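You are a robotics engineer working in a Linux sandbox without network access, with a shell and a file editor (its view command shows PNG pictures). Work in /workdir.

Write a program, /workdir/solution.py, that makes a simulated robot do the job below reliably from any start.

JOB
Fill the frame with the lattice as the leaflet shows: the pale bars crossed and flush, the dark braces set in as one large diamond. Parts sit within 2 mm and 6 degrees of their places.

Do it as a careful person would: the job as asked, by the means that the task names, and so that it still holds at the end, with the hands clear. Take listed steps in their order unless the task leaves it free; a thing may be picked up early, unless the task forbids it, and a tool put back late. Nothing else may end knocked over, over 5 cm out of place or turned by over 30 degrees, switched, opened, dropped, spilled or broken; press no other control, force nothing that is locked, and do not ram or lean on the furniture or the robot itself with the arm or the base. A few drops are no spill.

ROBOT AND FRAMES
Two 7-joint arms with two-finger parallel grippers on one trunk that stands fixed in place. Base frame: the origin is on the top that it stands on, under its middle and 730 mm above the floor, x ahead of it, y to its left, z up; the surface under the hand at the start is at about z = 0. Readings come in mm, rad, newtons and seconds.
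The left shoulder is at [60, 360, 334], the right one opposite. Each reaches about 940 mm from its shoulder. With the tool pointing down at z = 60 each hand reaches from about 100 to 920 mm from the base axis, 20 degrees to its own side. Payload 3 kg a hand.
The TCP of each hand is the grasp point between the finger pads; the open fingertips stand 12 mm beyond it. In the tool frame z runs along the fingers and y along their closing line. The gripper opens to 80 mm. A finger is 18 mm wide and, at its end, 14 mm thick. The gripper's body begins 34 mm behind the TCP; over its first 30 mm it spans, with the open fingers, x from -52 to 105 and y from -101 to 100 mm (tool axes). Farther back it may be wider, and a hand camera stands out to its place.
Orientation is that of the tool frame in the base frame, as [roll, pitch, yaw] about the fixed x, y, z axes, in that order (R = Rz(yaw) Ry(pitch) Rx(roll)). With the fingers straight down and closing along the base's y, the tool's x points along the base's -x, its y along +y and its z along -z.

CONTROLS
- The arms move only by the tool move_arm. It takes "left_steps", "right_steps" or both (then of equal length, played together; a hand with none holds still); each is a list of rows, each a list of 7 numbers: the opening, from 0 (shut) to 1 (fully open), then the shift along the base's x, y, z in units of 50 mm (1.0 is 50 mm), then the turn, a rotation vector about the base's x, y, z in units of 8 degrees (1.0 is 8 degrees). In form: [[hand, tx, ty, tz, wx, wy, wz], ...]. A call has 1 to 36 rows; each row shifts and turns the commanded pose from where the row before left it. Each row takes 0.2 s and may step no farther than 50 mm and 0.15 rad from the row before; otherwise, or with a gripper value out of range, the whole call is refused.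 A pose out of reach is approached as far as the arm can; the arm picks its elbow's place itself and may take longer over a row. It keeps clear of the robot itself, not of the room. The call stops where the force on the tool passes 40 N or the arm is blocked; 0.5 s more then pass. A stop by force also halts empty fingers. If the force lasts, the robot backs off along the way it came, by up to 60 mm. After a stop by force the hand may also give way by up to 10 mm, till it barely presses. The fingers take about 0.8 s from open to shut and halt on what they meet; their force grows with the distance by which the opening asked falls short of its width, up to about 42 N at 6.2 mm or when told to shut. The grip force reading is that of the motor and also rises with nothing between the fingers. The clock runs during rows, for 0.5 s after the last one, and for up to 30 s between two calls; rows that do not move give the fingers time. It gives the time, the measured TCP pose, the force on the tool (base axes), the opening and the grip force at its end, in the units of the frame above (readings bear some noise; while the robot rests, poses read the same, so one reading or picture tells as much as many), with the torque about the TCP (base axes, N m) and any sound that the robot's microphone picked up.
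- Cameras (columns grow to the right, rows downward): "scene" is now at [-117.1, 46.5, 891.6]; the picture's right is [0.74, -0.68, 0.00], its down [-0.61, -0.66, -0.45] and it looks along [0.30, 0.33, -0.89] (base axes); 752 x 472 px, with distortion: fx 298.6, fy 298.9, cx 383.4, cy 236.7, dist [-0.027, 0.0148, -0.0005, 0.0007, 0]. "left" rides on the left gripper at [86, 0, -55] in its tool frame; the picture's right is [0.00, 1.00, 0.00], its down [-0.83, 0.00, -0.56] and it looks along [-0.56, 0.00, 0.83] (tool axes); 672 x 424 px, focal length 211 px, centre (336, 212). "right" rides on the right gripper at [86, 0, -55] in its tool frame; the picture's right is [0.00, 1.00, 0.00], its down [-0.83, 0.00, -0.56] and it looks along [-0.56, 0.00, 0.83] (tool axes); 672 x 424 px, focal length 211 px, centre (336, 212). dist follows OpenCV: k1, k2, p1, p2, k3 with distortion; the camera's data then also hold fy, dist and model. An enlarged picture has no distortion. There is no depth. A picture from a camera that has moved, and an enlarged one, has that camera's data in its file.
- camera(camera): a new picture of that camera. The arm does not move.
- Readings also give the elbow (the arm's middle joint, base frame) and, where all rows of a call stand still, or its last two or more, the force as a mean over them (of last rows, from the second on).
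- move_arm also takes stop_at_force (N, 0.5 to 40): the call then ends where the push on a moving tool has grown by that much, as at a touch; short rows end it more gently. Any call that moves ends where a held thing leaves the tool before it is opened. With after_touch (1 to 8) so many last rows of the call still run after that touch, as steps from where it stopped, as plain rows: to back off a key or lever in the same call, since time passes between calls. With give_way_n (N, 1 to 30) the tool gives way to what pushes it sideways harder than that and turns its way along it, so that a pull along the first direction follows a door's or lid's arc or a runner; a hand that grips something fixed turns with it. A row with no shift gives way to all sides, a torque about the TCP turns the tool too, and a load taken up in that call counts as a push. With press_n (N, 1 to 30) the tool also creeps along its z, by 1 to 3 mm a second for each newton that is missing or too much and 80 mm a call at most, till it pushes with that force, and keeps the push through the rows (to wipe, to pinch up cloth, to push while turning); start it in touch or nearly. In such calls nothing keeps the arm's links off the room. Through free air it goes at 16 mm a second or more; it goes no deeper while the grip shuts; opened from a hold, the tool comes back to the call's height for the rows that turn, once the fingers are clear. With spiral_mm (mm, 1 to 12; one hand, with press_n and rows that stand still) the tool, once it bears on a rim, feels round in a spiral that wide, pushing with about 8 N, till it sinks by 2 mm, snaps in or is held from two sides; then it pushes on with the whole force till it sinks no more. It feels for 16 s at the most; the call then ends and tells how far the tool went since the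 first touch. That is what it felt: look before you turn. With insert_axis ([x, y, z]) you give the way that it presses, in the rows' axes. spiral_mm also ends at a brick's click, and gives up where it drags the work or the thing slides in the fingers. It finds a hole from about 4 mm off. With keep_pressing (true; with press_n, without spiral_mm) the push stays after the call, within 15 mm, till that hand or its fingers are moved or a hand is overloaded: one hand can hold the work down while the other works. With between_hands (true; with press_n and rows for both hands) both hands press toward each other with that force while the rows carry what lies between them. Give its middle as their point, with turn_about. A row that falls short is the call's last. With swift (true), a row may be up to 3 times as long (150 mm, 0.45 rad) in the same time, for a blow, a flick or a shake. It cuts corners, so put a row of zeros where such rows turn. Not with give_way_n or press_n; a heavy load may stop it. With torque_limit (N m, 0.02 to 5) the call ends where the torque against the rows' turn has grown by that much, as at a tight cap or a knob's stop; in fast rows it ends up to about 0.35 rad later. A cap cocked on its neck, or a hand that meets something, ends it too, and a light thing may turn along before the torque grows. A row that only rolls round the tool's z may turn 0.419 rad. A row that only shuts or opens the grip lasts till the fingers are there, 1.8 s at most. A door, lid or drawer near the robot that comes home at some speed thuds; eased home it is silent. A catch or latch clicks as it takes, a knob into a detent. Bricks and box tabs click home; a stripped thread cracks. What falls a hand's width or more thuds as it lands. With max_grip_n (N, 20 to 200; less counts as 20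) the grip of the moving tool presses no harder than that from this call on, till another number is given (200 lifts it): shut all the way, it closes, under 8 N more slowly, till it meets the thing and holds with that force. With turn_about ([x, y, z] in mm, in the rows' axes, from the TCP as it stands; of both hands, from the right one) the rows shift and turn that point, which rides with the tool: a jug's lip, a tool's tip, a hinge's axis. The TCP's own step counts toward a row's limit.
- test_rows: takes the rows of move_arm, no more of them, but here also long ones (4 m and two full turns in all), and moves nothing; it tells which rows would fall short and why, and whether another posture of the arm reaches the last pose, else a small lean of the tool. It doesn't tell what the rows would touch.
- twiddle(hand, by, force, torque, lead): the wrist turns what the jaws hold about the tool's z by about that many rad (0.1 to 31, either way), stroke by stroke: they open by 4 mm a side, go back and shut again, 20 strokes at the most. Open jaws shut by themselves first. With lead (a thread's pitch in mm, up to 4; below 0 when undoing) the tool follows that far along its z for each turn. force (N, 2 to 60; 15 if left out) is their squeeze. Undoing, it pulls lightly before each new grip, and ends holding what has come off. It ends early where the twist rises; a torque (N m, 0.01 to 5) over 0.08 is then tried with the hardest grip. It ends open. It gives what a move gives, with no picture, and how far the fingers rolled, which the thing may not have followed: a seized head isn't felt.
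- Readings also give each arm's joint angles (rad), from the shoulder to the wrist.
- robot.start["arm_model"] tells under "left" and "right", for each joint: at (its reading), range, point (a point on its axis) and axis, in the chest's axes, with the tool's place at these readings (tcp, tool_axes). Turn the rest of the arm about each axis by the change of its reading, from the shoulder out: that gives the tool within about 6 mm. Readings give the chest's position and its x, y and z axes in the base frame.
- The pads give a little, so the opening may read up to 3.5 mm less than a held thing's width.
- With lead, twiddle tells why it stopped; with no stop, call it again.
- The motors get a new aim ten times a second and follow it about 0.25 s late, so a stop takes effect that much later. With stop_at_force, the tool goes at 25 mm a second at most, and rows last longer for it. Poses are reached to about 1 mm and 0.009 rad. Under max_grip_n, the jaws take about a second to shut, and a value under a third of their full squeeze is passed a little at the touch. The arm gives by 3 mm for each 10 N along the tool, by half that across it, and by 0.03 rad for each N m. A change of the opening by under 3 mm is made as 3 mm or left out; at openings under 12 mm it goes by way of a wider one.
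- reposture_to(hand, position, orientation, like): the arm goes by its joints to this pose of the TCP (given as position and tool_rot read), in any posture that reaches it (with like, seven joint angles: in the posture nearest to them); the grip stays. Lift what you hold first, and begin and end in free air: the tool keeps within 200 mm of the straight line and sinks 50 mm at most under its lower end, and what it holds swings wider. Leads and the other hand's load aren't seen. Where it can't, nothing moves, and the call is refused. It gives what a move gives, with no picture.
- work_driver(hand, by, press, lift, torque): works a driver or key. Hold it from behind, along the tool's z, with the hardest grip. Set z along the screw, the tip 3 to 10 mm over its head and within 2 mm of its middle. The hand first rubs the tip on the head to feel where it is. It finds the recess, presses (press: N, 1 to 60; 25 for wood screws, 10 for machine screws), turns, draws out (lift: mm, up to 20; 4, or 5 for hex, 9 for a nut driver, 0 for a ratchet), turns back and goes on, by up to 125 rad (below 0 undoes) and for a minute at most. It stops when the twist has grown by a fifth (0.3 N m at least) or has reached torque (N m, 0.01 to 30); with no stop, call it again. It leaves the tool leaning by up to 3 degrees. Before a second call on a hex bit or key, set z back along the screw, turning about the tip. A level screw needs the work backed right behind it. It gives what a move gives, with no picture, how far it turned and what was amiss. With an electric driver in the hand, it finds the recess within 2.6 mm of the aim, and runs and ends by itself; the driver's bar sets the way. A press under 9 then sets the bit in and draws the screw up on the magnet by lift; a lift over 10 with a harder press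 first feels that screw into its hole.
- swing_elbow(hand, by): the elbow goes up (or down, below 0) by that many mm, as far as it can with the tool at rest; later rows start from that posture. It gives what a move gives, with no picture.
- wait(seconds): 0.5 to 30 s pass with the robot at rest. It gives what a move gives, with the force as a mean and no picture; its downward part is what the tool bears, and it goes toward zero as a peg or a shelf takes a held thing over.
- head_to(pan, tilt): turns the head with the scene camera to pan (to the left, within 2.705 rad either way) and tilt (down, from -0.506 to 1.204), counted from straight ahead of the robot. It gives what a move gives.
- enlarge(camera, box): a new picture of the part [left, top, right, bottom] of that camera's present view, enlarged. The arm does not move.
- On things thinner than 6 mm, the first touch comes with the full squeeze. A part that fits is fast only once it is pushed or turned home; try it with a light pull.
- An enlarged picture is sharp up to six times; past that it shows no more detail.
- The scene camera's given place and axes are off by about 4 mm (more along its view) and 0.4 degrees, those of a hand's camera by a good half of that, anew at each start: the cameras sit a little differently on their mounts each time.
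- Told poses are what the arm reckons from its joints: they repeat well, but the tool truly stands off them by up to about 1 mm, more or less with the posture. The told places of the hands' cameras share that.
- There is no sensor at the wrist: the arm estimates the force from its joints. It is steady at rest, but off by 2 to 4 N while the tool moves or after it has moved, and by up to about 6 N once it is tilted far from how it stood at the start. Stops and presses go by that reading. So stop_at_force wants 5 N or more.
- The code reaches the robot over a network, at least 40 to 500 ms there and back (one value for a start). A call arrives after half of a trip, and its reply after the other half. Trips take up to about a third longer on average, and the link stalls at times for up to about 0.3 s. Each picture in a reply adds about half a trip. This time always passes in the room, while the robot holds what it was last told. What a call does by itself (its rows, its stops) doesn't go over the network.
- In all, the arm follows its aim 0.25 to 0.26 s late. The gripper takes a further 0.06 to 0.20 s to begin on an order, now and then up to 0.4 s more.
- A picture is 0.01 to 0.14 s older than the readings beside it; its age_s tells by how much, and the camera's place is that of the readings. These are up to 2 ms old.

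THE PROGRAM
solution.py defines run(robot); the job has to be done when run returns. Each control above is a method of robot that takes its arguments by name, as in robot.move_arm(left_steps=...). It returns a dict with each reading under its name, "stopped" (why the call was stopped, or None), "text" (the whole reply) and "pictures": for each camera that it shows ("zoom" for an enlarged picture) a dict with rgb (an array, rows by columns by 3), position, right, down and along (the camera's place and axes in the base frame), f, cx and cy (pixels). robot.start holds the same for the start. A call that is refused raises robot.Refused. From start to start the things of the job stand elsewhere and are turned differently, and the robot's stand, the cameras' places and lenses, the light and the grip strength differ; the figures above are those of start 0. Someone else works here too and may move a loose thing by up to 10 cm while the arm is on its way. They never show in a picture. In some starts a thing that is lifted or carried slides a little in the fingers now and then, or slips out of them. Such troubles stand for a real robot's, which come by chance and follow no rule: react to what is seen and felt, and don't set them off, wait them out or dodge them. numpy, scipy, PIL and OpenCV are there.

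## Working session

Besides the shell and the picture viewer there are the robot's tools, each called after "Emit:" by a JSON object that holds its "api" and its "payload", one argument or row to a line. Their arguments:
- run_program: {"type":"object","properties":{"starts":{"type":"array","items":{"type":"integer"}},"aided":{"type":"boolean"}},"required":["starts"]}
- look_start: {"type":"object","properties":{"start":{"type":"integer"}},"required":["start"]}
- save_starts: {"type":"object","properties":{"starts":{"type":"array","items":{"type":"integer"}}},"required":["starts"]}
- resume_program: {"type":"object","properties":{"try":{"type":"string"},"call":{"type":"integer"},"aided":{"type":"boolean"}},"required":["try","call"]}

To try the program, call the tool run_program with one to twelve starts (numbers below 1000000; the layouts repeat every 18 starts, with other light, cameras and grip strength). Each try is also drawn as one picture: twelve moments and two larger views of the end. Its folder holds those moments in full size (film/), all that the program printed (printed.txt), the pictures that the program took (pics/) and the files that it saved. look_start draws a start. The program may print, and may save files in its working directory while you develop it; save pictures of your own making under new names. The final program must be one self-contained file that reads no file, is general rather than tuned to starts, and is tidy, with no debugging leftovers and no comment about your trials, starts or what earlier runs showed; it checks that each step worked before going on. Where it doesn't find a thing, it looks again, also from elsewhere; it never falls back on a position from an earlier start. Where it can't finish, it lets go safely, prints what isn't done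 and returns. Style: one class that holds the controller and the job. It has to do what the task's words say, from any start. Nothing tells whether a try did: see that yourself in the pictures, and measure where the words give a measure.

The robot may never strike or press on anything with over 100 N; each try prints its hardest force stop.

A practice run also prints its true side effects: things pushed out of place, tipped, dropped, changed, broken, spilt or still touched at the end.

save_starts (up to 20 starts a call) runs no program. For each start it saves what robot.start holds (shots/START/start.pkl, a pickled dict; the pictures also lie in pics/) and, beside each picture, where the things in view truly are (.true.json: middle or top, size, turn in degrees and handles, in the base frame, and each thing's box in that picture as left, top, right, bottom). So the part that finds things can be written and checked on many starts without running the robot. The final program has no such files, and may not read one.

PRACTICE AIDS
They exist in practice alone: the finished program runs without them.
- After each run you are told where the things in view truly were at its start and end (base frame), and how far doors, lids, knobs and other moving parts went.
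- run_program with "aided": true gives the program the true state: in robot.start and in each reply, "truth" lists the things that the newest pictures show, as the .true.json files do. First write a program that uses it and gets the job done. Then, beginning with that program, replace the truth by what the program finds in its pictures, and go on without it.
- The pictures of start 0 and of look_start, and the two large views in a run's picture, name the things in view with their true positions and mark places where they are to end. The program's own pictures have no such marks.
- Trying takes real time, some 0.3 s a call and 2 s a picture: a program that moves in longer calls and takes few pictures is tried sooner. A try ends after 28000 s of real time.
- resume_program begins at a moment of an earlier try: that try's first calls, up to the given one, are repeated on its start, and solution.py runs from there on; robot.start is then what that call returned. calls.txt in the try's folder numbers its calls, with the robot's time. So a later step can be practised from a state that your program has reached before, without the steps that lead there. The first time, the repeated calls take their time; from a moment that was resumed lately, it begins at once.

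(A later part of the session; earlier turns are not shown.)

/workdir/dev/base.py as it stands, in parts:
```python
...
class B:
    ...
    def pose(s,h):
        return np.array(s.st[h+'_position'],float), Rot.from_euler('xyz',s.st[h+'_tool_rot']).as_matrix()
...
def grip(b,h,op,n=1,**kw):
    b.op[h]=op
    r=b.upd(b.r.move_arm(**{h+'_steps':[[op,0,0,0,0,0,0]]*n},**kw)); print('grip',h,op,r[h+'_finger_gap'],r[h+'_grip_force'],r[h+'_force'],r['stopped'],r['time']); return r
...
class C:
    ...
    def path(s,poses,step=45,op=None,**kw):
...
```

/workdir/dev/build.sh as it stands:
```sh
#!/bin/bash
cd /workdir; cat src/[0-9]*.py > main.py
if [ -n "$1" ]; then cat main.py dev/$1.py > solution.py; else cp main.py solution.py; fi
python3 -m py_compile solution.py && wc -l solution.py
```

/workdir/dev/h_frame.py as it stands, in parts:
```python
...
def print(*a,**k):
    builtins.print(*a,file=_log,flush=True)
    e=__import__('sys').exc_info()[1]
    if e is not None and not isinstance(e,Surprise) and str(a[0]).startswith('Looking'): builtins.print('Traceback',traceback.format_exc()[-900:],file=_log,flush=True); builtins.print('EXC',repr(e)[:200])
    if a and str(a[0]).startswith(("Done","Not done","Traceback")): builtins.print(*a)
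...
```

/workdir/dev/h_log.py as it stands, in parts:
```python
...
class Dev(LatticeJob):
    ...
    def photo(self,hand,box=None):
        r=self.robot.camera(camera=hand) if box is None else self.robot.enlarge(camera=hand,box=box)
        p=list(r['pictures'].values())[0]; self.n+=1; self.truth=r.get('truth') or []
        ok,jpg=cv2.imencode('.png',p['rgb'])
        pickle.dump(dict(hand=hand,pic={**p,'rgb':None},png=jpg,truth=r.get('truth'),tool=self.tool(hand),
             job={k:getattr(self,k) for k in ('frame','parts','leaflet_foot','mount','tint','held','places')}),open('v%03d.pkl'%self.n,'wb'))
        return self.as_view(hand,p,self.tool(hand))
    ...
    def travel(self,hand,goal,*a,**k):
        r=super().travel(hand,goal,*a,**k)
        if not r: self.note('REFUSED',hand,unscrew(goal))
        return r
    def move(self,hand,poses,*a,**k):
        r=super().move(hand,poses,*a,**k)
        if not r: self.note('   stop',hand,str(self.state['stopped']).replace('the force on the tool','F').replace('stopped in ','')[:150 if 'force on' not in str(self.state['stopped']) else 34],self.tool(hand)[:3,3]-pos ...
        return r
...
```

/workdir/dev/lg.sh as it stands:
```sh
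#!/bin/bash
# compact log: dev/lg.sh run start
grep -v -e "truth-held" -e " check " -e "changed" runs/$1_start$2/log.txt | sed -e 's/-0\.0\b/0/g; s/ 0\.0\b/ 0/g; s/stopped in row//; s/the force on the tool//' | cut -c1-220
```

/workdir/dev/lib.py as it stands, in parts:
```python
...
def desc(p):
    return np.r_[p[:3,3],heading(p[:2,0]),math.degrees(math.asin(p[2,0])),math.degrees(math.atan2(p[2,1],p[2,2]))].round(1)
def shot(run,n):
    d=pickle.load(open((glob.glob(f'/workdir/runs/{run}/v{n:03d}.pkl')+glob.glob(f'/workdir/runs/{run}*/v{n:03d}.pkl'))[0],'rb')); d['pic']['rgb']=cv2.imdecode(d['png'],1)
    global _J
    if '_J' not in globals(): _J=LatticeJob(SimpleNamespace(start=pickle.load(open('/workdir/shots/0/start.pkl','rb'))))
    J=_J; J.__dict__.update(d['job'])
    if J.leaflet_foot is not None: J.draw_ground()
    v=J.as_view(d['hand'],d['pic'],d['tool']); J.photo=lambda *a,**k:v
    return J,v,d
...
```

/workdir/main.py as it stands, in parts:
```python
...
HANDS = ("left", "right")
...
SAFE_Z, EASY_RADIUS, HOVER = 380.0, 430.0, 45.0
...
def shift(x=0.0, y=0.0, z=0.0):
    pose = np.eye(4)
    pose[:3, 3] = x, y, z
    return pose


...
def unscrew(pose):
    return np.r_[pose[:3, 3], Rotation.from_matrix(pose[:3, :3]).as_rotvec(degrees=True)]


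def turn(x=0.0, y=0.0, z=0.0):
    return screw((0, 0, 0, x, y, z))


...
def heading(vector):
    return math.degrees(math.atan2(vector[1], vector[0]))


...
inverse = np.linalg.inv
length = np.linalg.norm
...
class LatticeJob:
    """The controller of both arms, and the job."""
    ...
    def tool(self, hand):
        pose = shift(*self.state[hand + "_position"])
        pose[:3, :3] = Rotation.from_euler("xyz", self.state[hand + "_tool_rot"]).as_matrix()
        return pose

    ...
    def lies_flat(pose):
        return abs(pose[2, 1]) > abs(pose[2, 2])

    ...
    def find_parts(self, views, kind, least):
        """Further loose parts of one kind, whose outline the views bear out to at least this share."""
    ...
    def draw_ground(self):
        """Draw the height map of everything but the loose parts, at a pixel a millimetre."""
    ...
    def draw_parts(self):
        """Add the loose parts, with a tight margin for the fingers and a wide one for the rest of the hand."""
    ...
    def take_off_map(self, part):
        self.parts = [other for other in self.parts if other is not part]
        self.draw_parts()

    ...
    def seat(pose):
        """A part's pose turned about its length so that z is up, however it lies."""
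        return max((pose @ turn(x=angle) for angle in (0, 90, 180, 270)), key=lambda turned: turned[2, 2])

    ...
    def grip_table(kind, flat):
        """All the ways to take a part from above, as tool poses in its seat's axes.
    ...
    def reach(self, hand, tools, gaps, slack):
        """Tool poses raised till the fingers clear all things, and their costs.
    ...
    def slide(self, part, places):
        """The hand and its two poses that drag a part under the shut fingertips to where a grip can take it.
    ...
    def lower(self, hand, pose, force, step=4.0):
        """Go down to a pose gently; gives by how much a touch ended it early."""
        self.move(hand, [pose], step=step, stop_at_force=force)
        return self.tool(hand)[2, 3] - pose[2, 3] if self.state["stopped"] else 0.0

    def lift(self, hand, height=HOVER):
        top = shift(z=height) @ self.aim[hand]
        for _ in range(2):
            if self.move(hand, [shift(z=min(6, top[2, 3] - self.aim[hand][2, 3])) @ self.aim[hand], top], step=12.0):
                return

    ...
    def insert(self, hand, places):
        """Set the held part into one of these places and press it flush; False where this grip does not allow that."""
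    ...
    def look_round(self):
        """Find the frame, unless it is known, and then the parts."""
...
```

View /tmp/a.png

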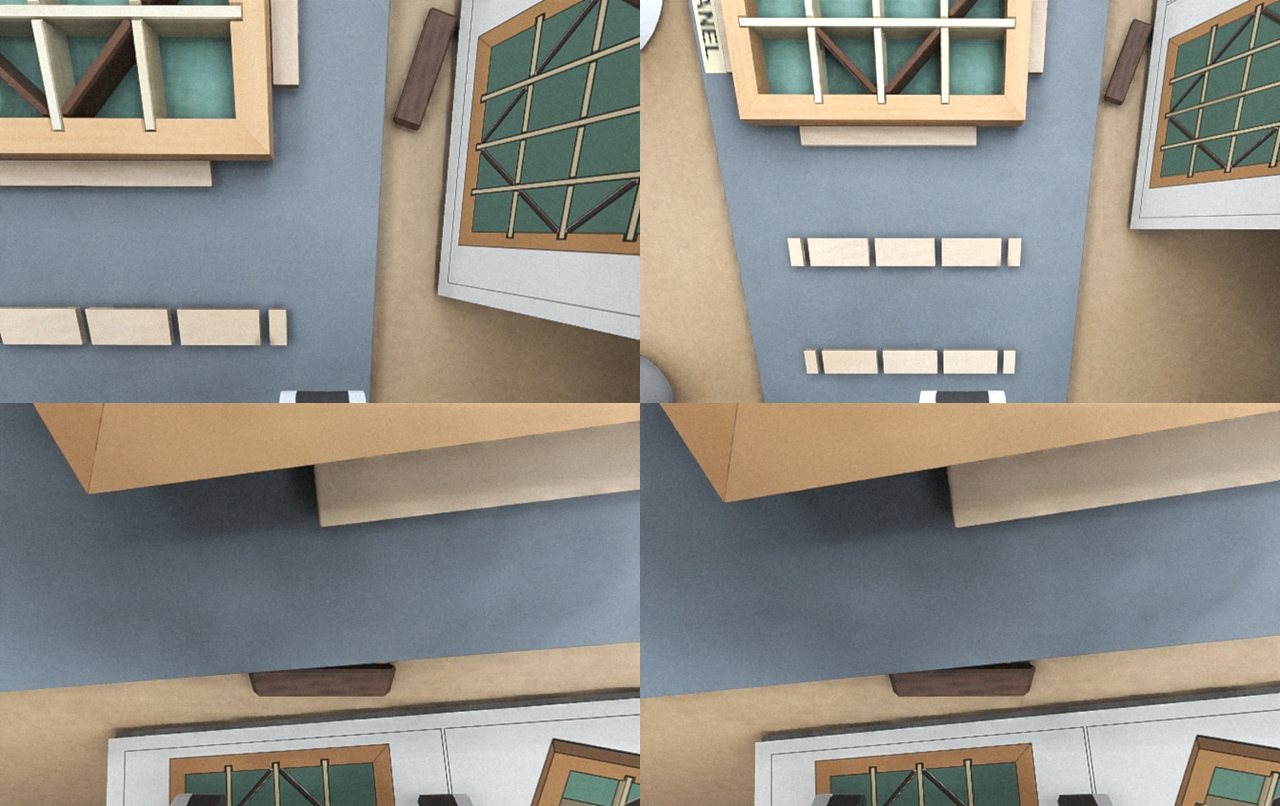

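```bash
cd /workdir && cat > /tmp/t.py <<'E'
import sys; sys.path.insert(0,'/workdir/dev')
from lib import *
for n in [46]+list(range(57,248,10)):
    J,v,d=shot('039_start121',n)
    ps=[p for p in J.parts]
    out=[desc(p.pose).tolist() for p in ps]
    if len(ps)==1 or n==46:
        part=ps[-1] if n!=46 else [p for p in ps if p.pose[2,3]<5][0]
        places=[p for p in J.places if not p.done]
        J.take_off_map(part); t0=time.time()
        r=J.slide(part,places[-1:])
        mv=r[2]@inverse(r[1]); c=shift(*part.pose[:3,3]); w=unscrew(inverse(c)@mv@c)
        y=int(part.pose[1,3]-J.frame[1,3]+700)
        print(n,desc(part.pose)[:4],'foot',J.leaflet_foot[y-30:y+31:30]+J.frame[0,3],r[0],w[[0,1,5]].round(),'touch',(inverse(J.seat(part.pose))@r[1]@[0,0,12,1])[:3].round(),'tool z',r[1][:3,2].round(2),'%.0fs'%(time.time()-t0),flush=True)
E
python3 /tmp/t.py; dev/lg.sh 025 103 | grep -n -e "plan None" -e rub -e lost -e Looking -e hand_over -e set_down -e "plan.*2\.5"
```

```text
46 [482.4 367.3   2.5  72.5] foot [499.41 498.41 498.41] left [   0. -110.    0.] touch [ 4. -3.  5.] tool z [ 0.3   0.07 -0.95] 1s
247 [474.1 273.8   2.5  83.5] foot [501.41 500.41 500.41] left [-3. -7.  0.] touch [-0. -5.  4.] tool z [ 0.17 -0.02 -0.98] 1s
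11: 199 #20 set_down left [268.5 0.1 19.0]
12: 199 #20 plan (right bar [268.5 0.1 19.0 0 0 0] 125 2.53)
21: 315 #23 hand_over left right
22: 332 #23 set_down right [318.5 -24.9 19.0]
51: 611 #31 plan (left brace [288.2 80.0 19.0 0 0 142.5] 504 1.62)
57: 652 #33 plan (left brace [308.0 212.7 19.0 0 0 164.1] 728 2.55)
63: 691 #35 plan (right brace [150.7 12.0 19.0 0 0 32.5] 168 2.92)
93: 932 #45 plan None
96: 994 #55 plan (left brace [473.0 377.5 2.5 72.3 64.3 64.3] 195 69.18)
98:1014 #56 hand_over left left
99:1016 #56 lost 4.60 57.00 [447.3 431.4 68.4]
100:Looking again: the left hand does not hold its brace.
102:1058 #66 plan None
105:1121 #76 plan None
108:1182 #86 plan (left brace [472.1 451.6 2.5 71.0 66.5 66.5] 195 69.15)
110:1202 #87 hand_over left left
111:1205 #87 lost 1.50 57.00 [407.3 484.9 66.6]
112:Looking again: the left hand does not hold its brace.
116:1289 #98 hand_over left right
117:1311 #98 set_down right [393.5 0 19.0]
```

```bash
cd /workdir && cat > /tmp/t.py <<'E'
import sys; sys.path.insert(0,'/workdir/dev')
from lib import *
out={}
for n in list(range(56,247,10)):
    views=[shot('039_start121',k)[1] for k in range(n-9,n+1)]
    J,v,d=shot('039_start121',n)
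    J.parts=[]; J.draw_ground()
    ps=J.find_parts(views,'brace',0.45)
    part=ps[0]
    places=[p for p in J.places if not p.done]
    r=J.slide(part,places[-1:])
    out[n]=part.pose
    mv=r[2]@inverse(r[1]); c=shift(*part.pose[:3,3]); w=unscrew(inverse(c)@mv@c)
    y=int(part.pose[1,3]-J.frame[1,3]+700)
    print(n,desc(part.pose)[:4],'foot',J.leaflet_foot[y-30:y+31:30]+J.frame[0,3],r[0],w[[0,1,5]].round(),'touch',(inverse(J.seat(part.pose))@r[1]@[0,0,12,1])[:3].round(),'tool z',r[1][:3,2].round(2),flush=True)
pickle.dump(out,open('/tmp/poses121.pkl','wb'))
E
python3 /tmp/t.py; grep -h -A6 "^ *[0-9]* #[0-9]* plan.* 2\.5 " runs/0{2,3}*/log.txt | grep -v -e truth-held -e check | awk '/plan.* 2\.5 /{if(l)print l; l=$4" "$5" row "$(NF-1)" cost "$NF" ->"; next} /lost|hand_over|set_down|Looking/{l=l" | "$3" "$4" "$5} END{print l}' | sort | uniq -c | sort -k7 -n | head -70
```

```text
56 [482.3 290.9   2.5  72. ] foot [501.41 501.41 500.41] left [-11. -11.  25.] touch [-9. -5.  4.] tool z [ 0.17 -0.01 -0.98]
66 [481.3 289.8   2.5  72.8] foot [501.41 500.41 499.41] left [-6. -6. 25.] touch [-0. -5.  5.] tool z [ 0.3  -0.09 -0.95]
76 [480.9 289.    2.5  73.8] foot [501.41 500.41 499.41] left [-3. -7. 25.] touch [-0. -5.  5.] tool z [ 0.3  -0.09 -0.95]
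86 [480.7 288.3   2.5  74. ] foot [501.41 500.41 499.41] left [-3. -7. 25.] touch [-0. -5.  5.] tool z [ 0.3  -0.09 -0.95]
96 [480.5 288.2   2.5  74.2] foot [501.41 500.41 500.41] left [-8. -0. 25.] touch [ 0. -5.  5.] tool z [ 0.3  -0.08 -0.95]
106 [478.6 287.7   2.5  77.1] foot [500.41 500.41 499.41] left [-6. -6. 25.] touch [-0. -5.  5.] tool z [ 0.3  -0.07 -0.95]
116 [477.3 286.5   2.5  79.3] foot [501.41 500.41 499.41] left [-6. -6. 12.] touch [ 2. -5.  4.] tool z [ 0.17  0.01 -0.98]
126 [476.9 285.6   2.5  79.6] foot [501.41 500.41 499.41] left [-6. -6. 12.] touch [ 2. -5.  4.] tool z [ 0.17  0.01 -0.98]
136 [476.  285.1   2.5  80.2] foot [501.41 500.41 500.41] left [-3. -7. 12.] touch [-0. -5.  4.] tool z [ 0.17 -0.03 -0.98]
146 [475.3 283.7   2.5  80.4] foot [501.41 500.41 499.41] left [-3. -7. 12.] touch [-0. -5.  4.] tool z [ 0.17 -0.03 -0.98]
156 [474.9 282.6   2.5  80.8] foot [501.41 500.41 500.41] left [ 0. -8. 12.] touch [-0. -5.  4.] tool z [ 0.17 -0.03 -0.98]
166 [474.6 281.7   2.5  81.2] foot [501.41 500.41 499.41] left [ 0. -8. 12.] touch [-0. -5.  4.] tool z [ 0.17 -0.03 -0.98]
176 [474.7 280.2   2.5  81.6] foot [501.41 500.41 500.41] left [ 0. -8. 12.] touch [-0. -5.  4.] tool z [ 0.17 -0.03 -0.98]
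186 [474.7 279.4   2.5  81.9] foot [501.41 500.41 500.41] left [ 0. -8. 12.] touch [-0. -5.  4.] tool z [ 0.17 -0.02 -0.98]
196 [474.8 278.7   2.5  81.9] foot [501.41 500.41 500.41] left [ 0. -8. 12.] touch [ 0. -5.  4.] tool z [ 0.17 -0.02 -0.98]
206 [474.5 277.5   2.5  82.2] foot [501.41 500.41 500.41] left [ 0. -8. 12.] touch [-0. -5.  4.] tool z [ 0.17 -0.02 -0.98]
216 [474.4 276.8   2.5  83. ] foot [501.41 500.41 500.41] left [ 0. -8. 12.] touch [ 0. -5.  4.] tool z [ 0.17 -0.02 -0.98]
226 [474.6 275.8   2.5  83.3] foot [501.41 500.41 500.41] left [ 0. -8. 12.] touch [ 0. -5.  4.] tool z [ 0.17 -0.02 -0.98]
236 [474.4 275.    2.5  83.6] foot [501.41 500.41 500.41] left [-3. -7. -0.] touch [ 0. -5.  4.] tool z [ 0.17 -0.02 -0.98]
246 [474.1 273.8   2.5  83.5] foot [501.41 500.41 500.41] left [-3. -7.  0.] touch [-0. -5.  4.] tool z [ 0.17 -0.02 -0.98]
      2 (right bar row 10 cost 1.28) ->
      1 (right bar row 1170 cost 46.30) ->
      1 (right bar row 1170 cost 46.30) -> | hand_over right left | set_down left [343.2
      1 (right bar row 1170 cost 46.32) -> | a bar is | hand_over right left
      1 (left bar row 1080 cost 46.33) -> | hand_over left right | set_down right [341.3
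      1 (left bar row 1170 cost 46.34) -> | lost 0.00 16.00 | the left hand
      1 (left bar row 1080 cost 46.47) -> | hand_over left right | set_down right [317.4
      1 (right brace row 650 cost 47.14) -> | hand_over right left | set_down left [369.3
      1 (right brace row 682 cost 47.14) -> | hand_over right left | set_down left [291.7
      1 (right brace row 682 cost 47.14) -> | hand_over right left | set_down left [368.3
      1 (right brace row 748 cost 47.14) -> | hand_over right left | set_down left [367.9
      1 (left brace row 712 cost 47.17) -> | hand_over left right | set_down right [295.1
      1 (left brace row 748 cost 47.17) -> | hand_over left right | set_down right [368.6
      1 (left brace row 748 cost 47.18) -> | a brace is
      1 (right brace row 650 cost 47.22) -> | hand_over right left | set_down left [295.1
      1 (left brace row 748 cost 47.41) -> | hand_over left right | set_down right [316.3
      1 (left bar row 1115 cost 47.55) -> | hand_over left right | set_down right [321.1
      1 (left brace row 626 cost 48.12) -> | hand_over left right | set_down right [394.6
      1 (left brace row 631 cost 48.92) -> | hand_over left right | set_down right [418.8
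      1 (left brace row 631 cost 48.92) -> | the fingers met
      1 (left brace row 761 cost 49.52) -> | hand_over left right | set_down right [341.9
      1 (left brace row 761 cost 49.52) -> | hand_over left right | set_down right [343.3
      1 (left brace row 629 cost 49.92) -> | hand_over left right | set_down right [416.8
      1 (left brace row 659 cost 49.92) -> | hand_over left right | set_down right [418.2
      1 (right brace row 10 cost 66.50) -> | hand_over right right | set_down right [466.7
      1 (right brace row 10 cost 66.50) -> | hand_over right right | set_down right [468.2
      1 (right brace row 234 cost 66.66) -> | hand_over right right | set_down right [469.0
      1 (left brace row 25 cost 67.50) -> | hand_over left left | set_down left [142.9
      1 (left brace row 25 cost 67.50) -> | hand_over left left | set_down left [168.3
      1 (left brace row 25 cost 67.50) -> | hand_over left left | set_down left [169.3
      1 (right brace row 81 cost 67.56) -> | hand_over right right | set_down right [466.5
      1 (right brace row 81 cost 67.56) -> | hand_over right right | set_down right [467.2
      1 (left brace row 191 cost 67.82) -> | hand_over left left | lost 0.00 57.00 | the left hand
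      1 (left brace row 193 cost 67.82) -> | hand_over left left | set_down left [370.1
      1 (left brace row 193 cost 67.83) -> | hand_over left left | set_down left [419.7
      1 (left brace row 193 cost 67.84) -> | hand_over left left | set_down left [419.3
      1 (left brace row 81 cost 67.88) -> | hand_over left left | set_down left [468.2
      1 (right brace row 137 cost 67.94) -> | hand_over right right | set_down right [142.6
      1 (right brace row 137 cost 67.94) -> | hand_over right right | set_down right [144.5
      1 (right brace row 137 cost 67.95) -> | hand_over right right | set_down right [142.2
      1 (right brace row 191 cost 67.95) -> | hand_over right right | set_down right [466.8
      1 (right brace row 191 cost 67.96) -> | hand_over right right | set_down right [467.9
      1 (right brace row 193 cost 67.96) -> | hand_over right right | set_down right [467.7
      1 (left brace row 193 cost 68.32) ->
      1 (right brace row 417 cost 68.34) -> | hand_over right right | set_down right [467.3
      1 (right brace row 417 cost 68.34) -> | hand_over right right | set_down right [468.1
      1 (left brace row 221 cost 68.90) -> | hand_over left left | lost 0.00 57.00 | the left hand
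      1 (left brace row 195 cost 69.15) -> | hand_over left left | lost 1.50 57.00 | the left hand
      1 (left brace row 195 cost 69.18) -> | hand_over left left | lost 4.60 57.00 | the left hand
      1 (right brace row 277 cost 69.22) -> | hand_over right right | set_down right [390.9
      1 (left brace row 218 cost 69.31) -> | hand_over left left | set_down left [321.0
      1 (left brace row 221 cost 69.31) ->
      1 (right brace row 641 cost 69.37) -> | hand_over right right | set_down right [467.5
      1 (right brace row 641 cost 69.38) -> | hand_over right right | set_down right [467.3
      1 (right brace row 899 cost 69.47) -> | hand_over right right | set_down right [468.7
      1 (left bar row 1495 cost 69.52) -> | hand_over left left | set_down left [146.4
      1 (right brace row 405 cost 69.67) -> | hand_over right right | set_down right [467.2
      1 (left brace row 138 cost 70.19) -> | hand_over left left | set_down left [219.4
      1 (left brace row 139 cost 70.19) -> | hand_over left left | set_down left [243.2
      1 (left brace row 139 cost 70.19) -> | hand_over left left | set_down left [243.5
      1 (left brace row 431 cost 71.18) -> | the fingers met
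      2 (left brace row 431 cost 71.18) -> | lost 0.00 57.00 | the left hand
      1 (left brace row 221 cost 72.31) ->
      1 (left brace row 194 cost 72.66) -> | hand_over left left | lost 0.00 57.00 | the left hand
      1 (left brace row 194 cost 75.67) -> | hand_over left left | set_down left [218.3
```

```bash
cd /workdir && python3 - <<'E'
import sys; sys.path.insert(0,'/workdir/dev')
from lib import *
t=LatticeJob.grip_table('brace',True)
for r in (10,25,81,137,138,139,191,193,194,195,218,221,234,277,405,417,431,641,899):
    g=t.grip[r]; print(r,'w',t.width[r],'gap',t.gap[r].round(),'tips',(g@[0,0,12,1])[:3].round(1),'z',g[:3,2].round(2),'cost',t.cost[r].round(2))
E
cat > dev/h_rub.py <<'E'
exec(open('/workdir/dev/h_log.py').read().split('def run(robot)')[0]) if False else None
E
python3 - <<'E'
base=open('/workdir/dev/h_log.py').read().split('def run(robot)')[0]
open('/workdir/dev/h_rub.py','w').write(base+'''
class Rub(Dev):
    def where(self,hand,P):
        self.photo(hand)
        t=min([t for t in self.truth if t['name']=='pointed brace'],key=lambda t:length(t['centre']-P))
        return np.array(t['centre'],float),t['yaw']
    def work(self):
        self.look_round()
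        part=[p for p in self.parts if p.kind=='brace' and self.lies_flat(p.pose) and p.pose[0,3]>self.frame[0,3]+160][0]
        self.take_off_map(part); P=part.pose[:3,3]; yaw=heading(part.pose[:2,0]); first=True
        for far,step,force,pitch in [(-30,1.2,7,18),(30,3,7,18),(-30,6,7,18),(30,12,7,18),(-30,30,7,18),(30,3,3,18),(-30,12,3,18),(30,3,14,18),(-30,12,14,18),(8,1.2,7,18),(-8,4,7,18),(8,8,7,18),(-100,12,7,18)]:
            spot=shift(*P[:2],5.0)
            touches,cost=self.touches(spot); mv=shift(0,far)
            opts=[(c,h,k) for h in HANDS for k,c in enumerate(cost+self.reach(h,touches,0.,1.)[1]+self.reach(h,mv@touches,0.,1.)[1])]
            c,hand,k=min(opts); start=touches[k]; self.gap[hand]=0.
            if not self.travel(hand,shift(z=HOVER)@start): print('no'); continue
            P0,y0=self.where(hand,P)
            self.lower(hand,shift(z=6)@start,8); self.lower(hand,shift(z=-8)@start,5,step=1.)
            touch=self.aim[hand]
            self.move(hand,[touch]*5+[mv@touch]*3,step,press_n=force,insert_axis=[0,0,-1])
            went=self.tool(hand)[:3,3]-touch[:3,3]; F=self.state[hand+'_force']
            self.aim[hand],self.readings[hand]=self.tool(hand),0
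            self.lift(hand)
            P,y1=self.where(hand,P0+[0,far*.6,0])
            builtins.print(far,step,force,hand,start[:3,2].round(2),'finger',went,'part',P-P0,y1-y0,'F',F)
def run(robot):
    try: Rub(robot).run()
    except Exception: builtins.print(traceback.format_exc())
''')
E
dev/build.sh h_rub
```

```text
10 w 16.0 gap 29.0 tips [13.   0.  -1.8] z [ 0.  0. -1.] cost 0.83
25 w 57.0 gap 70.0 tips [ 0.   0.  -1.8] z [ 0.  0. -1.] cost 2.0
81 w 57.0 gap 70.0 tips [ 0.   0.  -1.8] z [ 0.  0. -1.] cost 2.0
137 w 57.0 gap 70.0 tips [ 0.   8.9 -0.2] z [ 0.    0.17 -0.98] cost 2.16
138 w 57.0 gap 70.0 tips [ 0.  12.9 -0.2] z [ 0.    0.17 -0.98] cost 3.49
139 w 16.0 gap 23.0 tips [ 0.   0.  -0.2] z [ 0.17  0.   -0.98] cost 1.16
191 w 57.0 gap 70.0 tips [-0.  -8.9 -0.2] z [-0.   -0.17 -0.98] cost 2.16
193 w 16.0 gap 23.0 tips [ 0.   0.  -0.2] z [-0.17  0.   -0.98] cost 1.16
194 w 16.0 gap 34.0 tips [ 0.   0.  -0.2] z [-0.17  0.   -0.98] cost 4.28
195 w 16.0 gap 34.0 tips [ 0.   0.  -0.2] z [-0.17  0.   -0.98] cost 4.28
218 w 57.0 gap 64.0 tips [-0.  -8.9 -0.2] z [-0.   -0.17 -0.98] cost 3.16
221 w 16.0 gap 40.0 tips [ 0.   0.  -0.2] z [-0.17  0.   -0.98] cost 3.28
234 w 16.0 gap 55.0 tips [13.   0.  -0.2] z [-0.17  0.   -0.98] cost 6.62
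277 w 16.0 gap 55.0 tips [ 0.   0.  -0.2] z [ 0.17 -0.   -0.98] cost 5.78
405 w 57.0 gap 70.0 tips [ -0.  -12.6   1. ] z [-0.   -0.31 -0.95] cost 3.85
417 w 16.0 gap 34.0 tips [13.  0.  1.] z [-0.31  0.   -0.95] cost 5.48
431 w 57.0 gap 64.0 tips [ -0.  -12.6   1. ] z [-0.   -0.31 -0.95] cost 4.85
641 w 16.0 gap 41.0 tips [0. 0. 2.] z [-0.42  0.   -0.91] cost 4.12
899 w 16.0 gap 29.0 tips [-19.    0.    3.4] z [ 0.57 -0.   -0.82] cost 3.74
1659 solution.py
```

Emit:
{"api": "run_program", "payload": {
  "starts": [13,31],
  "aided": true
}}

```text
start 13: the program ran to its end; ended at 359 s after 172 calls; force stops 0; side effects: none; picture: runs/040_start13/film.png
truly, at the start (base frame, mm): notched bar middle [242.0, 620.0, 19.0], turned -90.0 degrees; notched bar middle [284.0, 620.0, 19.0], turned -90.0 degrees; notched bar middle [326.0, 620.0, 19.0], turned -90.0 degrees; notched bar middle [368.0, 620.0, 19.0], turned -90.0 degrees; notched bar middle [410.0, 620.0, 19.0], turned -90.0 degrees; pointed brace middle [429.0, 67.0, 19.0], turned -45.0 degrees; pointed brace middle [482.0, 368.0, 3.0], turned -106.0 degrees; pointed brace middle [445.0, 176.0, 19.0], turned 23.0 degrees; pointed brace middle [308.0, 212.0, 19.0], turned 164.0 degrees; pointed brace middle [151.0, 12.0, 19.0], turned -146.0 degrees; pointed brace middle [185.0, 116.0, 19.0], turned 176.0 degrees; pointed brace middle [166.0, 79.0, 19.0], turned 148.0 degrees; pointed brace middle [288.0, 80.0, 19.0], turned 143.0 degrees; lattice panel leaflet middle [593.0, 377.0, 133.0], turned -89.0 degrees; lattice frame middle [293.0, 350.0, 20.0], turned -90.0 degrees; lattice panel parts board middle [305.0, 350.0, 8.0], turned -90.0 degrees
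truly, at the end (base frame, mm): notched bar middle [129.0, 574.0, 10.0], turned -65.0 degrees; notched bar middle [242.0, 620.0, 19.0], turned -90.0 degrees; notched bar middle [284.0, 620.0, 19.0], turned -90.0 degrees; notched bar middle [326.0, 620.0, 19.0], turned -90.0 degrees; notched bar middle [368.0, 620.0, 19.0], turned -90.0 degrees; notched bar middle [410.0, 620.0, 19.0], turned -90.0 degrees; pointed brace middle [429.0, 67.0, 19.0], turned -45.0 degrees; pointed brace middle [486.0, 309.0, 3.0], turned -108.0 degrees; pointed brace middle [445.0, 176.0, 19.0], turned 23.0 degrees; pointed brace middle [308.0, 212.0, 19.0], turned 164.0 degrees; pointed brace middle [151.0, 12.0, 19.0], turned -146.0 degrees; pointed brace middle [185.0, 116.0, 19.0], turned 176.0 degrees; pointed brace middle [166.0, 79.0, 19.0], turned 148.0 degrees; pointed brace middle [288.0, 80.0, 19.0], turned 143.0 degrees
-30 1.2 7 left [ 0.3  0.1 -0.9] finger [  0.6 -29.4  -5.4] part [  0. -22.   0.] -1.0 F [-1.4, 0.2, 7.3]
30 3 7 left [ 0.3 -0.1 -0.9] finger [ 0.6 28.6 -0.2] part [ 0. 29.  0.] 0.0 F [-0.8, -1.5, 8.6]
-30 6 7 left [ 0.3 -0.1 -0.9] finger [  0.8 -28.7  -0.1] part [ 1. -9.  0.] 0.0 F [1.8, 4.2, 8.0]
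30 12 7 left [ 0.3  0.  -0.9] finger [ 0.4 29.8 -0.1] part [ 1. 15.  0.] 0.0 F [-0.7, -4.6, 5.4]
-30 30 7 left [ 0.3  0.  -0.9] finger [ -0.1 -29.5   0. ] part [  1. -14.   0.] 0.0 F [-0.5, 2.2, 7.3]
30 3 3 left [ 0.3  0.  -0.9] finger [-0.1 29.6  0.1] part [0. 6. 0.] 0.0 F [-0.3, -2.0, 1.7]
-30 12 3 left [ 0.3  0.  -0.9] finger [ -0.6 -29.8  -0.1] part [  0. -10.   0.] 0.0 F [-0.3, -1.3, 1.8]
30 3 14 left [ 0.3  0.  -0.9] finger [ 1.3 28.1 -0.2] part [ 0. 28.  0.] 0.0 F [0.1, -6.5, 12.8]
-30 12 14 left [ 0.3  0.  -0.9] finger [  1.3 -27.7   0.1] part [  1. -21.   0.] 0.0 F [1.1, 3.3, 12.2]
8 1.2 7 right [ 0.7  0.2 -0.7] finger [ 0.2  8.2 -0.4] part [0. 5. 0.] 0.0 F [-0.4, -3.4, 6.1]
-8 4 7 right [ 0.7  0.2 -0.7] finger [-0.5 -5.7 -0.3] part [ 0. -2.  0.] 0.0 F [-0.1, 1.9, 7.2]
8 8 7 right [ 0.7  0.2 -0.7] finger [ 0.8  7.3 -0.5] part [0. 1. 0.] 0.0 F [-0.5, -2.3, 5.9]
-100 12 7 right [ 0.7  0.2 -0.7] finger [ -0.5 -98.   -0.3] part [  0. -65.   0.] -1.0 F [-1.3, 1.9, 8.6]
Not done: 6 bars and 8 braces are not in.

start 31: the program ran to its end; ended at 309 s after 169 calls; force stops 2, the hardest at 40 N; side effects: none; picture: runs/040_start31/film.png
truly, at the start (base frame, mm): notched bar middle [284.0, 620.0, 19.0], turned -90.0 degrees; notched bar middle [326.0, 620.0, 19.0], turned -90.0 degrees; notched bar middle [368.0, 620.0, 19.0], turned -90.0 degrees; notched bar middle [410.0, 620.0, 19.0], turned -90.0 degrees; pointed brace middle [429.0, 67.0, 19.0], turned -45.0 degrees; pointed brace middle [482.0, 367.0, 3.0], turned -107.0 degrees; pointed brace middle [445.0, 176.0, 19.0], turned 23.0 degrees; pointed brace middle [308.0, 212.0, 19.0], turned 164.0 degrees; pointed brace middle [151.0, 12.0, 19.0], turned -146.0 degrees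; pointed brace middle [185.0, 116.0, 19.0], turned 176.0 degrees; pointed brace middle [166.0, 79.0, 19.0], turned 148.0 degrees; pointed brace middle [288.0, 80.0, 19.0], turned 143.0 degrees; lattice panel leaflet middle [593.0, 377.0, 133.0], turned -89.0 degrees; lattice frame middle [293.0, 350.0, 20.0], turned -90.0 degrees; lattice panel parts board middle [305.0, 350.0, 8.0], turned -90.0 degrees
truly, at the end (base frame, mm): notched bar middle [129.0, 574.0, 10.0], turned -65.0 degrees; notched bar middle [242.0, 620.0, 19.0], turned -90.0 degrees; notched bar middle [284.0, 620.0, 19.0], turned -90.0 degrees; notched bar middle [326.0, 620.0, 19.0], turned -90.0 degrees; notched bar middle [368.0, 620.0, 19.0], turned -90.0 degrees; notched bar middle [410.0, 620.0, 19.0], turned -90.0 degrees; pointed brace middle [429.0, 67.0, 19.0], turned -45.0 degrees; pointed brace middle [481.0, 340.0, 3.0], turned -120.0 degrees; pointed brace middle [445.0, 176.0, 19.0], turned 23.0 degrees; pointed brace middle [308.0, 212.0, 19.0], turned 164.0 degrees; pointed brace middle [151.0, 12.0, 19.0], turned -146.0 degrees; pointed brace middle [185.0, 116.0, 19.0], turned 176.0 degrees; pointed brace middle [166.0, 79.0, 19.0], turned 148.0 degrees; pointed brace middle [288.0, 80.0, 19.0], turned 143.0 degrees
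-30 1.2 7 left [ 0.3  0.  -0.9] finger [ -0.2 -28.4  -1.5] part [ -1. -18.   0.] 0.0 F [-1.7, 3.6, 6.9]
30 3 7 left [ 0.3 -0.1 -0.9] finger [-0.2 29.7 -0.3] part [ 0. 28.  0.] 0.0 F [-0.2, -2.2, 6.6]
-30 6 7 left [ 0.3 -0.1 -0.9] finger [  0.8 -29.8  -0.3] part [  0. -10.   0.] 0.0 F [0.9, 3.4, 6.8]
30 12 7 left [ 0.3 -0.1 -0.9] finger [ 0.  29.4  0. ] part [ 0. 10.  0.] 0.0 F [0.5, -1.3, 6.0]
-30 30 7 left [ 0.3 -0.1 -0.9] finger [ -1.3 -21.8   0.1] part [  0. -10.   0.] 0.0 F [-1.7, -0.5, 2.2]
30 3 3 left [ 0.3 -0.1 -0.9] finger [-0.2 30.3  0. ] part [ 0. 10.  0.] 0.0 F [0.6, -0.7, 0.8]
-30 12 3 left [ 0.3 -0.1 -0.9] finger [ -0.1 -29.8   0. ] part [ 0. -9.  0.] 0.0 F [-2.8, 0.7, 6.5]
30 3 14 left [ 0.3 -0.1 -0.9] finger [ 1.1 27.7 -0.1] part [ 0. 28.  0.] 0.0 F [-0.1, -6.1, 13.2]
-30 12 14 left [ 0.3 -0.1 -0.9] finger [ -0.5 -21.4   0. ] part [  0. -18.   0.] 0.0 F [-0.2, 0.4, 1.2]
8 1.2 7 left [ 0.3 -0.1 -0.9] finger [0.2 7.4 0. ] part [0. 1. 0.] 1.0 F [1.3, -1.5, 4.7]
-8 4 7 left [ 0.3 -0.1 -0.9] finger [-0.8 -6.9 -0.2] part [-1. -7.  0.] 0.0 F [-0.2, 3.7, 5.9]
8 8 7 left [ 0.3 -0.1 -0.9] finger [-0.5  7.5  0.1] part [0. 2. 0.] 0.0 F [-4.6, -3.4, 15.4]
-100 12 7 left [ 0.3  0.1 -0.9] finger [  0.4 -99.9  -5.3] part [  1. -34.   0.] -14.0 F [-1.2, 2.4, 5.7]
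Not done: 6 bars and 8 braces are not in.
```

```bash
cd /workdir && python3 - <<'E'
s=open('/workdir/dev/h_rub.py').read()
a=s.index("        for far,step,force,pitch in"); b=s.index("            spot=shift(*P[:2],5.0)")
s=s[:a]+"        for far,step,force,spin in [(-8,2,14,0),(8,2,14,0),(-16,3,14,0),(16,3,14,0),(-60,3,14,0),(60,3,11,0),(-60,3,18,0),(60,2,14,0),(-16,2,14,12),(-170,3,14,0),(-60,3,14,0),(8,2,14,25),(-30,3,14,-25),(30,3,14,-25),(-30,3,10,25)]:\n"+s[b:]
s=s.replace("mv=shift(0,far)","mv=shift(0,far)@spot@turn(z=spin)@inverse(spot)").replace("builtins.print(far,step,force,","builtins.print(far,step,force,spin,").replace("[0,far*.6,0]","[0,far*.8,0]")
s=s.replace("self.take_off_map(part); P=","self.parts=[]; self.draw_parts(); P=")
open('/workdir/dev/h_rub.py','w').write(s)
E
dev/build.sh h_rub
```

```text
1659 solution.py
```

Emit:
{"api": "run_program", "payload": {
  "starts": [13,31,121],
  "aided": true
}}

```text
start 13: the program ran to its end; ended at 406 s after 188 calls; force stops 3, the hardest at 40 N; side effects: none; picture: runs/041_start13/film.png
truly, at the start (base frame, mm): notched bar middle [242.0, 620.0, 19.0], turned -90.0 degrees; notched bar middle [284.0, 620.0, 19.0], turned -90.0 degrees; notched bar middle [326.0, 620.0, 19.0], turned -90.0 degrees; notched bar middle [368.0, 620.0, 19.0], turned -90.0 degrees; notched bar middle [410.0, 620.0, 19.0], turned -90.0 degrees; pointed brace middle [429.0, 67.0, 19.0], turned -45.0 degrees; pointed brace middle [482.0, 368.0, 3.0], turned -106.0 degrees; pointed brace middle [445.0, 176.0, 19.0], turned 23.0 degrees; pointed brace middle [308.0, 212.0, 19.0], turned 164.0 degrees; pointed brace middle [151.0, 12.0, 19.0], turned -146.0 degrees; pointed brace middle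 [185.0, 116.0, 19.0], turned 176.0 degrees; pointed brace middle [166.0, 79.0, 19.0], turned 148.0 degrees; pointed brace middle [288.0, 80.0, 19.0], turned 143.0 degrees; lattice panel leaflet middle [593.0, 377.0, 133.0], turned -89.0 degrees; lattice frame middle [293.0, 350.0, 20.0], turned -90.0 degrees; lattice panel parts board middle [305.0, 350.0, 8.0], turned -90.0 degrees
truly, at the end (base frame, mm): notched bar middle [129.0, 574.0, 10.0], turned -65.0 degrees; notched bar middle [242.0, 620.0, 19.0], turned -90.0 degrees; notched bar middle [284.0, 620.0, 19.0], turned -90.0 degrees; notched bar middle [326.0, 620.0, 19.0], turned -90.0 degrees; notched bar middle [368.0, 620.0, 19.0], turned -90.0 degrees; notched bar middle [410.0, 620.0, 19.0], turned -90.0 degrees; pointed brace middle [429.0, 67.0, 19.0], turned -45.0 degrees; pointed brace middle [480.0, 144.0, 3.0], turned -100.0 degrees; pointed brace middle [445.0, 176.0, 19.0], turned 23.0 degrees; pointed brace middle [308.0, 212.0, 19.0], turned 164.0 degrees; pointed brace middle [151.0, 12.0, 19.0], turned -146.0 degrees; pointed brace middle [185.0, 116.0, 19.0], turned 176.0 degrees; pointed brace middle [166.0, 79.0, 19.0], turned 148.0 degrees; pointed brace middle [288.0, 80.0, 19.0], turned 143.0 degrees
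-8 2 14 0 left [ 0.3  0.  -0.9] finger [ 0.  -6.2 -2.8] part [ 0. -7.  0.] -1.0 F [-2.3, 3.6, 12.2]
8 2 14 0 left [ 0.3 -0.1 -0.9] finger [ 0.7  5.  -1.5] part [0. 6. 0.] 1.0 F [0.1, -5.3, 13.2]
-16 3 14 0 left [ 0.3  0.1 -0.9] finger [  0.5 -14.1  -0.2] part [  0. -11.   0.] -1.0 F [0.5, 4.7, 13.2]
16 3 14 0 left [ 0.3 -0.1 -0.9] finger [ 0.6 14.3 -0.4] part [ 0. 11.  0.] 1.0 F [1.1, -5.4, 14.1]
-60 3 14 0 left [ 0.3  0.1 -0.9] finger [  0.  -57.7  -0.3] part [ -1. -56.   0.] 0.0 F [-1.2, 3.8, 14.3]
60 3 11 0 left [ 0.3  0.1 -0.9] finger [ 0.3 58.5 -0.2] part [ 0. 59.  0.] 0.0 F [0.7, -7.2, 10.6]
-60 3 18 0 left [ 0.3  0.1 -0.9] finger [ -0.1 -56.6  -0.5] part [  0. -57.   0.] 0.0 F [-2.9, 4.6, 16.4]
60 2 14 0 left [ 0.3  0.1 -0.9] finger [ 0.8 57.8 -0.4] part [ 0. 58.  0.] 0.0 F [1.2, -8.0, 14.8]
-16 2 14 12 left [ 0.3 -0.1 -0.9] finger [ -0.4 -13.3  -0.4] part [ -1. -13.   0.] 8.0 F [-0.8, 6.8, 14.0]
-170 3 14 0 left [ 0.3  0.  -0.9] finger [   1.  -160.4    0.2] part [   0. -161.    0.] 0.0 F [0.2, 0.5, 0.2]
-60 3 14 0 left [ 0.2  0.  -1. ] finger [  1.2 -55.3   0.3] part [  1. -54.   0.] 0.0 F [0.5, -1.0, -1.0]
8 2 14 25 left [ 0.2  0.  -1. ] finger [ 0.8  8.8 -0.5] part [-2.  6.  0.] 8.0 F [-0.3, -6.7, 14.9]
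-30 3 14 -25 left [ 0.2  0.  -1. ] finger [  1.2 -10.9  -0.1] part [ 1. -8.  0.] -7.0 F [1.6, 1.3, 1.3]
30 3 14 -25 left [ 0.1  0.1 -1. ] finger [ 0.8 24.3 -0.6] part [ 0. 29.  0.] -20.0 F [0.3, -5.6, 15.1]
-30 3 10 25 left [ 0.2  0.  -1. ] finger [ -0.3 -26.1  -0.1] part [  0. -26.   0.] 17.0 F [-0.9, 2.3, 8.3]
Not done: 6 bars and 8 braces are not in.

start 31: the program ran to its end; ended at 356 s after 186 calls; force stops 2, the hardest at 40 N; side effects: none; picture: runs/041_start31/film.png
truly, at the start (base frame, mm): notched bar middle [284.0, 620.0, 19.0], turned -90.0 degrees; notched bar middle [326.0, 620.0, 19.0], turned -90.0 degrees; notched bar middle [368.0, 620.0, 19.0], turned -90.0 degrees; notched bar middle [410.0, 620.0, 19.0], turned -90.0 degrees; pointed brace middle [429.0, 67.0, 19.0], turned -45.0 degrees; pointed brace middle [482.0, 367.0, 3.0], turned -107.0 degrees; pointed brace middle [445.0, 176.0, 19.0], turned 23.0 degrees; pointed brace middle [308.0, 212.0, 19.0], turned 164.0 degrees; pointed brace middle [151.0, 12.0, 19.0], turned -146.0 degrees; pointed brace middle [185.0, 116.0, 19.0], turned 176.0 degrees; pointed brace middle [166.0, 79.0, 19.0], turned 148.0 degrees; pointed brace middle [288.0, 80.0, 19.0], turned 143.0 degrees; lattice panel leaflet middle [593.0, 377.0, 133.0], turned -89.0 degrees; lattice frame middle [293.0, 350.0, 20.0], turned -90.0 degrees; lattice panel parts board middle [305.0, 350.0, 8.0], turned -90.0 degrees
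truly, at the end (base frame, mm): notched bar middle [129.0, 574.0, 10.0], turned -65.0 degrees; notched bar middle [242.0, 620.0, 19.0], turned -90.0 degrees; notched bar middle [284.0, 620.0, 19.0], turned -90.0 degrees; notched bar middle [326.0, 620.0, 19.0], turned -90.0 degrees; notched bar middle [368.0, 620.0, 19.0], turned -90.0 degrees; notched bar middle [410.0, 620.0, 19.0], turned -90.0 degrees; pointed brace middle [429.0, 67.0, 19.0], turned -45.0 degrees; pointed brace middle [480.0, 305.0, 3.0], turned -97.0 degrees; pointed brace middle [453.0, 120.0, 13.0], turned 14.0 degrees; pointed brace middle [308.0, 212.0, 19.0], turned 164.0 degrees; pointed brace middle [151.0, 12.0, 19.0], turned -146.0 degrees; pointed brace middle [185.0, 116.0, 19.0], turned 176.0 degrees; pointed brace middle [166.0, 79.0, 19.0], turned 148.0 degrees; pointed brace middle [288.0, 80.0, 19.0], turned 143.0 degrees
-8 2 14 0 left [ 0.3  0.1 -0.9] finger [ 0.3 -5.4 -5.6] part [ 0. -1.  0.] 1.0 F [-4.1, 6.3, 14.5]
8 2 14 0 left [ 0.3 -0.1 -0.9] finger [ 0.7  6.7 -0.1] part [0. 0. 0.] 0.0 F [-4.3, -3.3, 15.9]
-16 3 14 0 left [ 0.3  0.1 -0.9] finger [  0.1 -14.5  -0.1] part [-1. -9.  0.] -1.0 F [0.0, 6.2, 13.6]
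16 3 14 0 left [ 0.3 -0.1 -0.9] finger [ 1.  14.3 -0.2] part [ 1. 14.  0.] 0.0 F [-0.7, -3.7, 12.6]
-60 3 14 0 left [ 0.3  0.1 -0.9] finger [ -0.3 -57.9  -0.2] part [ -1. -56.   0.] 1.0 F [-1.0, 5.4, 13.7]
60 3 11 0 left [ 0.3  0.1 -0.9] finger [ 1.  58.7  0. ] part [ 0. 59.  0.] 0.0 F [0.3, -3.9, 10.7]
-60 3 18 0 left [ 0.3  0.1 -0.9] finger [  1.7 -56.8  -0.4] part [ -1. -49.   0.] -1.0 F [-0.8, 8.9, 18.5]
60 2 14 0 left [ 0.3  0.1 -0.9] finger [ 1.9 57.8 -0.3] part [ 0. 58.  0.] 0.0 F [-0.7, -5.5, 14.6]
-16 2 14 12 left [ 0.3 -0.1 -0.9] finger [  0.9 -13.2  -0.3] part [  0. -15.   0.] 10.0 F [-1.8, 5.9, 14.6]
-170 3 14 0 left [ 0.3  0.  -0.9] finger [  1.8 -67.7   0.1] part [ -35. -192.   16.] 120.0 F [-0.1, 1.6, 1.3]
-60 3 14 0 left [ 0.  0. -1.] finger [  1.  -58.4 -11.1] part [  4. -45.  -6.] 1.0 F [-0.6, 6.5, 13.7]
8 2 14 25 left [ 0.  0. -1.] finger [ 1.1  5.5 -0.3] part [1. 6. 0.] 23.0 F [-0.1, -3.8, 12.2]
-30 3 14 -25 left [ 0.  0. -1.] finger [  1.1 -29.2   0.1] part [  0. -29.   0.] -24.0 F [-1.0, 5.1, 13.3]
30 3 14 -25 left [ 0.  0. -1.] finger [ 2.3 26.6  0.2] part [ 2. 29.  0.] -25.0 F [-1.1, -4.1, 13.9]
-30 3 10 25 left [ 0.  0. -1.] finger [  0.6 -17.3   0.2] part [  1. -17.   0.] 16.0 F [-1.8, 0.4, 1.2]
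Not done: 6 bars and 8 braces are not in.

start 121: the program ran to its end; ended at 314 s after 190 calls; force stops 4, the hardest at 40 N; side effects: none; picture: runs/041_start121/film.png
truly, at the start (base frame, mm): notched bar middle [242.0, 620.0, 19.0], turned -90.0 degrees; notched bar middle [284.0, 620.0, 19.0], turned -90.0 degrees; notched bar middle [326.0, 620.0, 19.0], turned -90.0 degrees; notched bar middle [368.0, 620.0, 19.0], turned -90.0 degrees; notched bar middle [410.0, 620.0, 19.0], turned -90.0 degrees; pointed brace middle [429.0, 67.0, 19.0], turned -45.0 degrees; pointed brace middle [482.0, 367.0, 3.0], turned -107.0 degrees; pointed brace middle [445.0, 176.0, 19.0], turned 23.0 degrees; pointed brace middle [308.0, 212.0, 19.0], turned 164.0 degrees; pointed brace middle [151.0, 12.0, 19.0], turned -146.0 degrees; pointed brace middle [185.0, 116.0, 19.0], turned 176.0 degrees; pointed brace middle [166.0, 79.0, 19.0], turned 148.0 degrees; pointed brace middle [288.0, 80.0, 19.0], turned 143.0 degrees; lattice panel leaflet middle [593.0, 377.0, 133.0], turned -89.0 degrees; lattice frame middle [293.0, 350.0, 20.0], turned -90.0 degrees; lattice panel parts board middle [305.0, 350.0, 8.0], turned -90.0 degrees
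truly, at the end (base frame, mm): notched bar middle [129.0, 574.0, 10.0], turned -65.0 degrees; notched bar middle [242.0, 620.0, 19.0], turned -90.0 degrees; notched bar middle [284.0, 620.0, 19.0], turned -90.0 degrees; notched bar middle [326.0, 620.0, 19.0], turned -90.0 degrees; notched bar middle [368.0, 620.0, 19.0], turned -90.0 degrees; notched bar middle [410.0, 620.0, 19.0], turned -90.0 degrees; pointed brace middle [429.0, 67.0, 19.0], turned -45.0 degrees; pointed brace middle [477.0, 284.0, 3.0], turned -107.0 degrees; pointed brace middle [443.0, 118.0, 13.0], turned 21.0 degrees; pointed brace middle [308.0, 212.0, 19.0], turned 164.0 degrees; pointed brace middle [151.0, 12.0, 19.0], turned -146.0 degrees; pointed brace middle [185.0, 116.0, 19.0], turned 176.0 degrees; pointed brace middle [166.0, 79.0, 19.0], turned 148.0 degrees; pointed brace middle [288.0, 80.0, 19.0], turned 143.0 degrees
-8 2 14 0 left [ 0.3  0.  -0.9] finger [ 0.3 -6.  -0.1] part [0. 0. 0.] 0.0 F [1.5, 6.2, 12.6]
8 2 14 0 left [ 0.3  0.  -0.9] finger [ 1.2  5.6 -0.4] part [0. 0. 0.] 0.0 F [0.8, -4.2, 12.5]
-16 3 14 0 left [ 0.3  0.1 -0.9] finger [  0.6 -15.4  -3.4] part [ 0. -1.  0.] 0.0 F [0.2, 4.4, 15.3]
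16 3 14 0 left [ 0.3  0.  -0.9] finger [0.1 1.  0.2] part [0. 0. 0.] 1.0 F [0.7, -0.4, 4.2]
-60 3 14 0 left [ 0.3  0.1 -0.9] finger [  0.2 -48.3  -0.5] part [ -1. -19.   0.] -1.0 F [2.1, 1.2, 1.3]
60 3 11 0 left [ 0.3 -0.1 -0.9] finger [ 0.4 57.7 -1.7] part [ 2. 23.  0.] 1.0 F [0.6, -5.4, 10.3]
-60 3 18 0 left [ 0.3  0.  -0.9] finger [  1.8 -56.8  -1.1] part [ -2. -29.   0.] -1.0 F [6.7, 8.0, 16.7]
60 2 14 0 left [ 0.3 -0.1 -0.9] finger [ 1.1 27.1  0.1] part [0. 1. 0.] 0.0 F [0.8, 0.7, 1.7]
-16 2 14 12 left [ 0.3  0.  -0.9] finger [  0.6 -13.8  -0.1] part [ 0. -1.  0.] 0.0 F [2.3, 4.5, 13.1]
-170 3 14 0 left [ 0.3  0.  -0.9] finger [   0.3 -165.6   -5.1] part [ -36. -165.   16.] 130.0 F [2.1, 12.1, 13.9]
-60 3 14 0 left [ 0.  0. -1.] finger [  0.4 -57.8 -11.4] part [  2. -42.  -6.] 0.0 F [1.7, 6.5, 15.5]
8 2 14 25 left [ 0.  0. -1.] finger [ 0.3  5.3 -0.2] part [0. 0. 0.] 0.0 F [1.7, 0.0, 0.2]
-30 3 14 -25 left [ 0.  0. -1.] finger [  1.3 -28.4  -0.5] part [  2. -11.   0.] -8.0 F [2.4, 6.2, 12.7]
30 3 14 -25 left [ 0.  0. -1.] finger [ 1.7 27.1 -0.6] part [-3. 13.  0.] -7.0 F [1.8, -4.7, 13.5]
-30 3 10 25 left [ 0.  0. -1.] finger [  0.2 -29.8  -0.3] part [ -3. -18.   0.] 13.0 F [1.3, 4.8, 8.7]
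Not done: 6 bars and 8 braces are not in.
```

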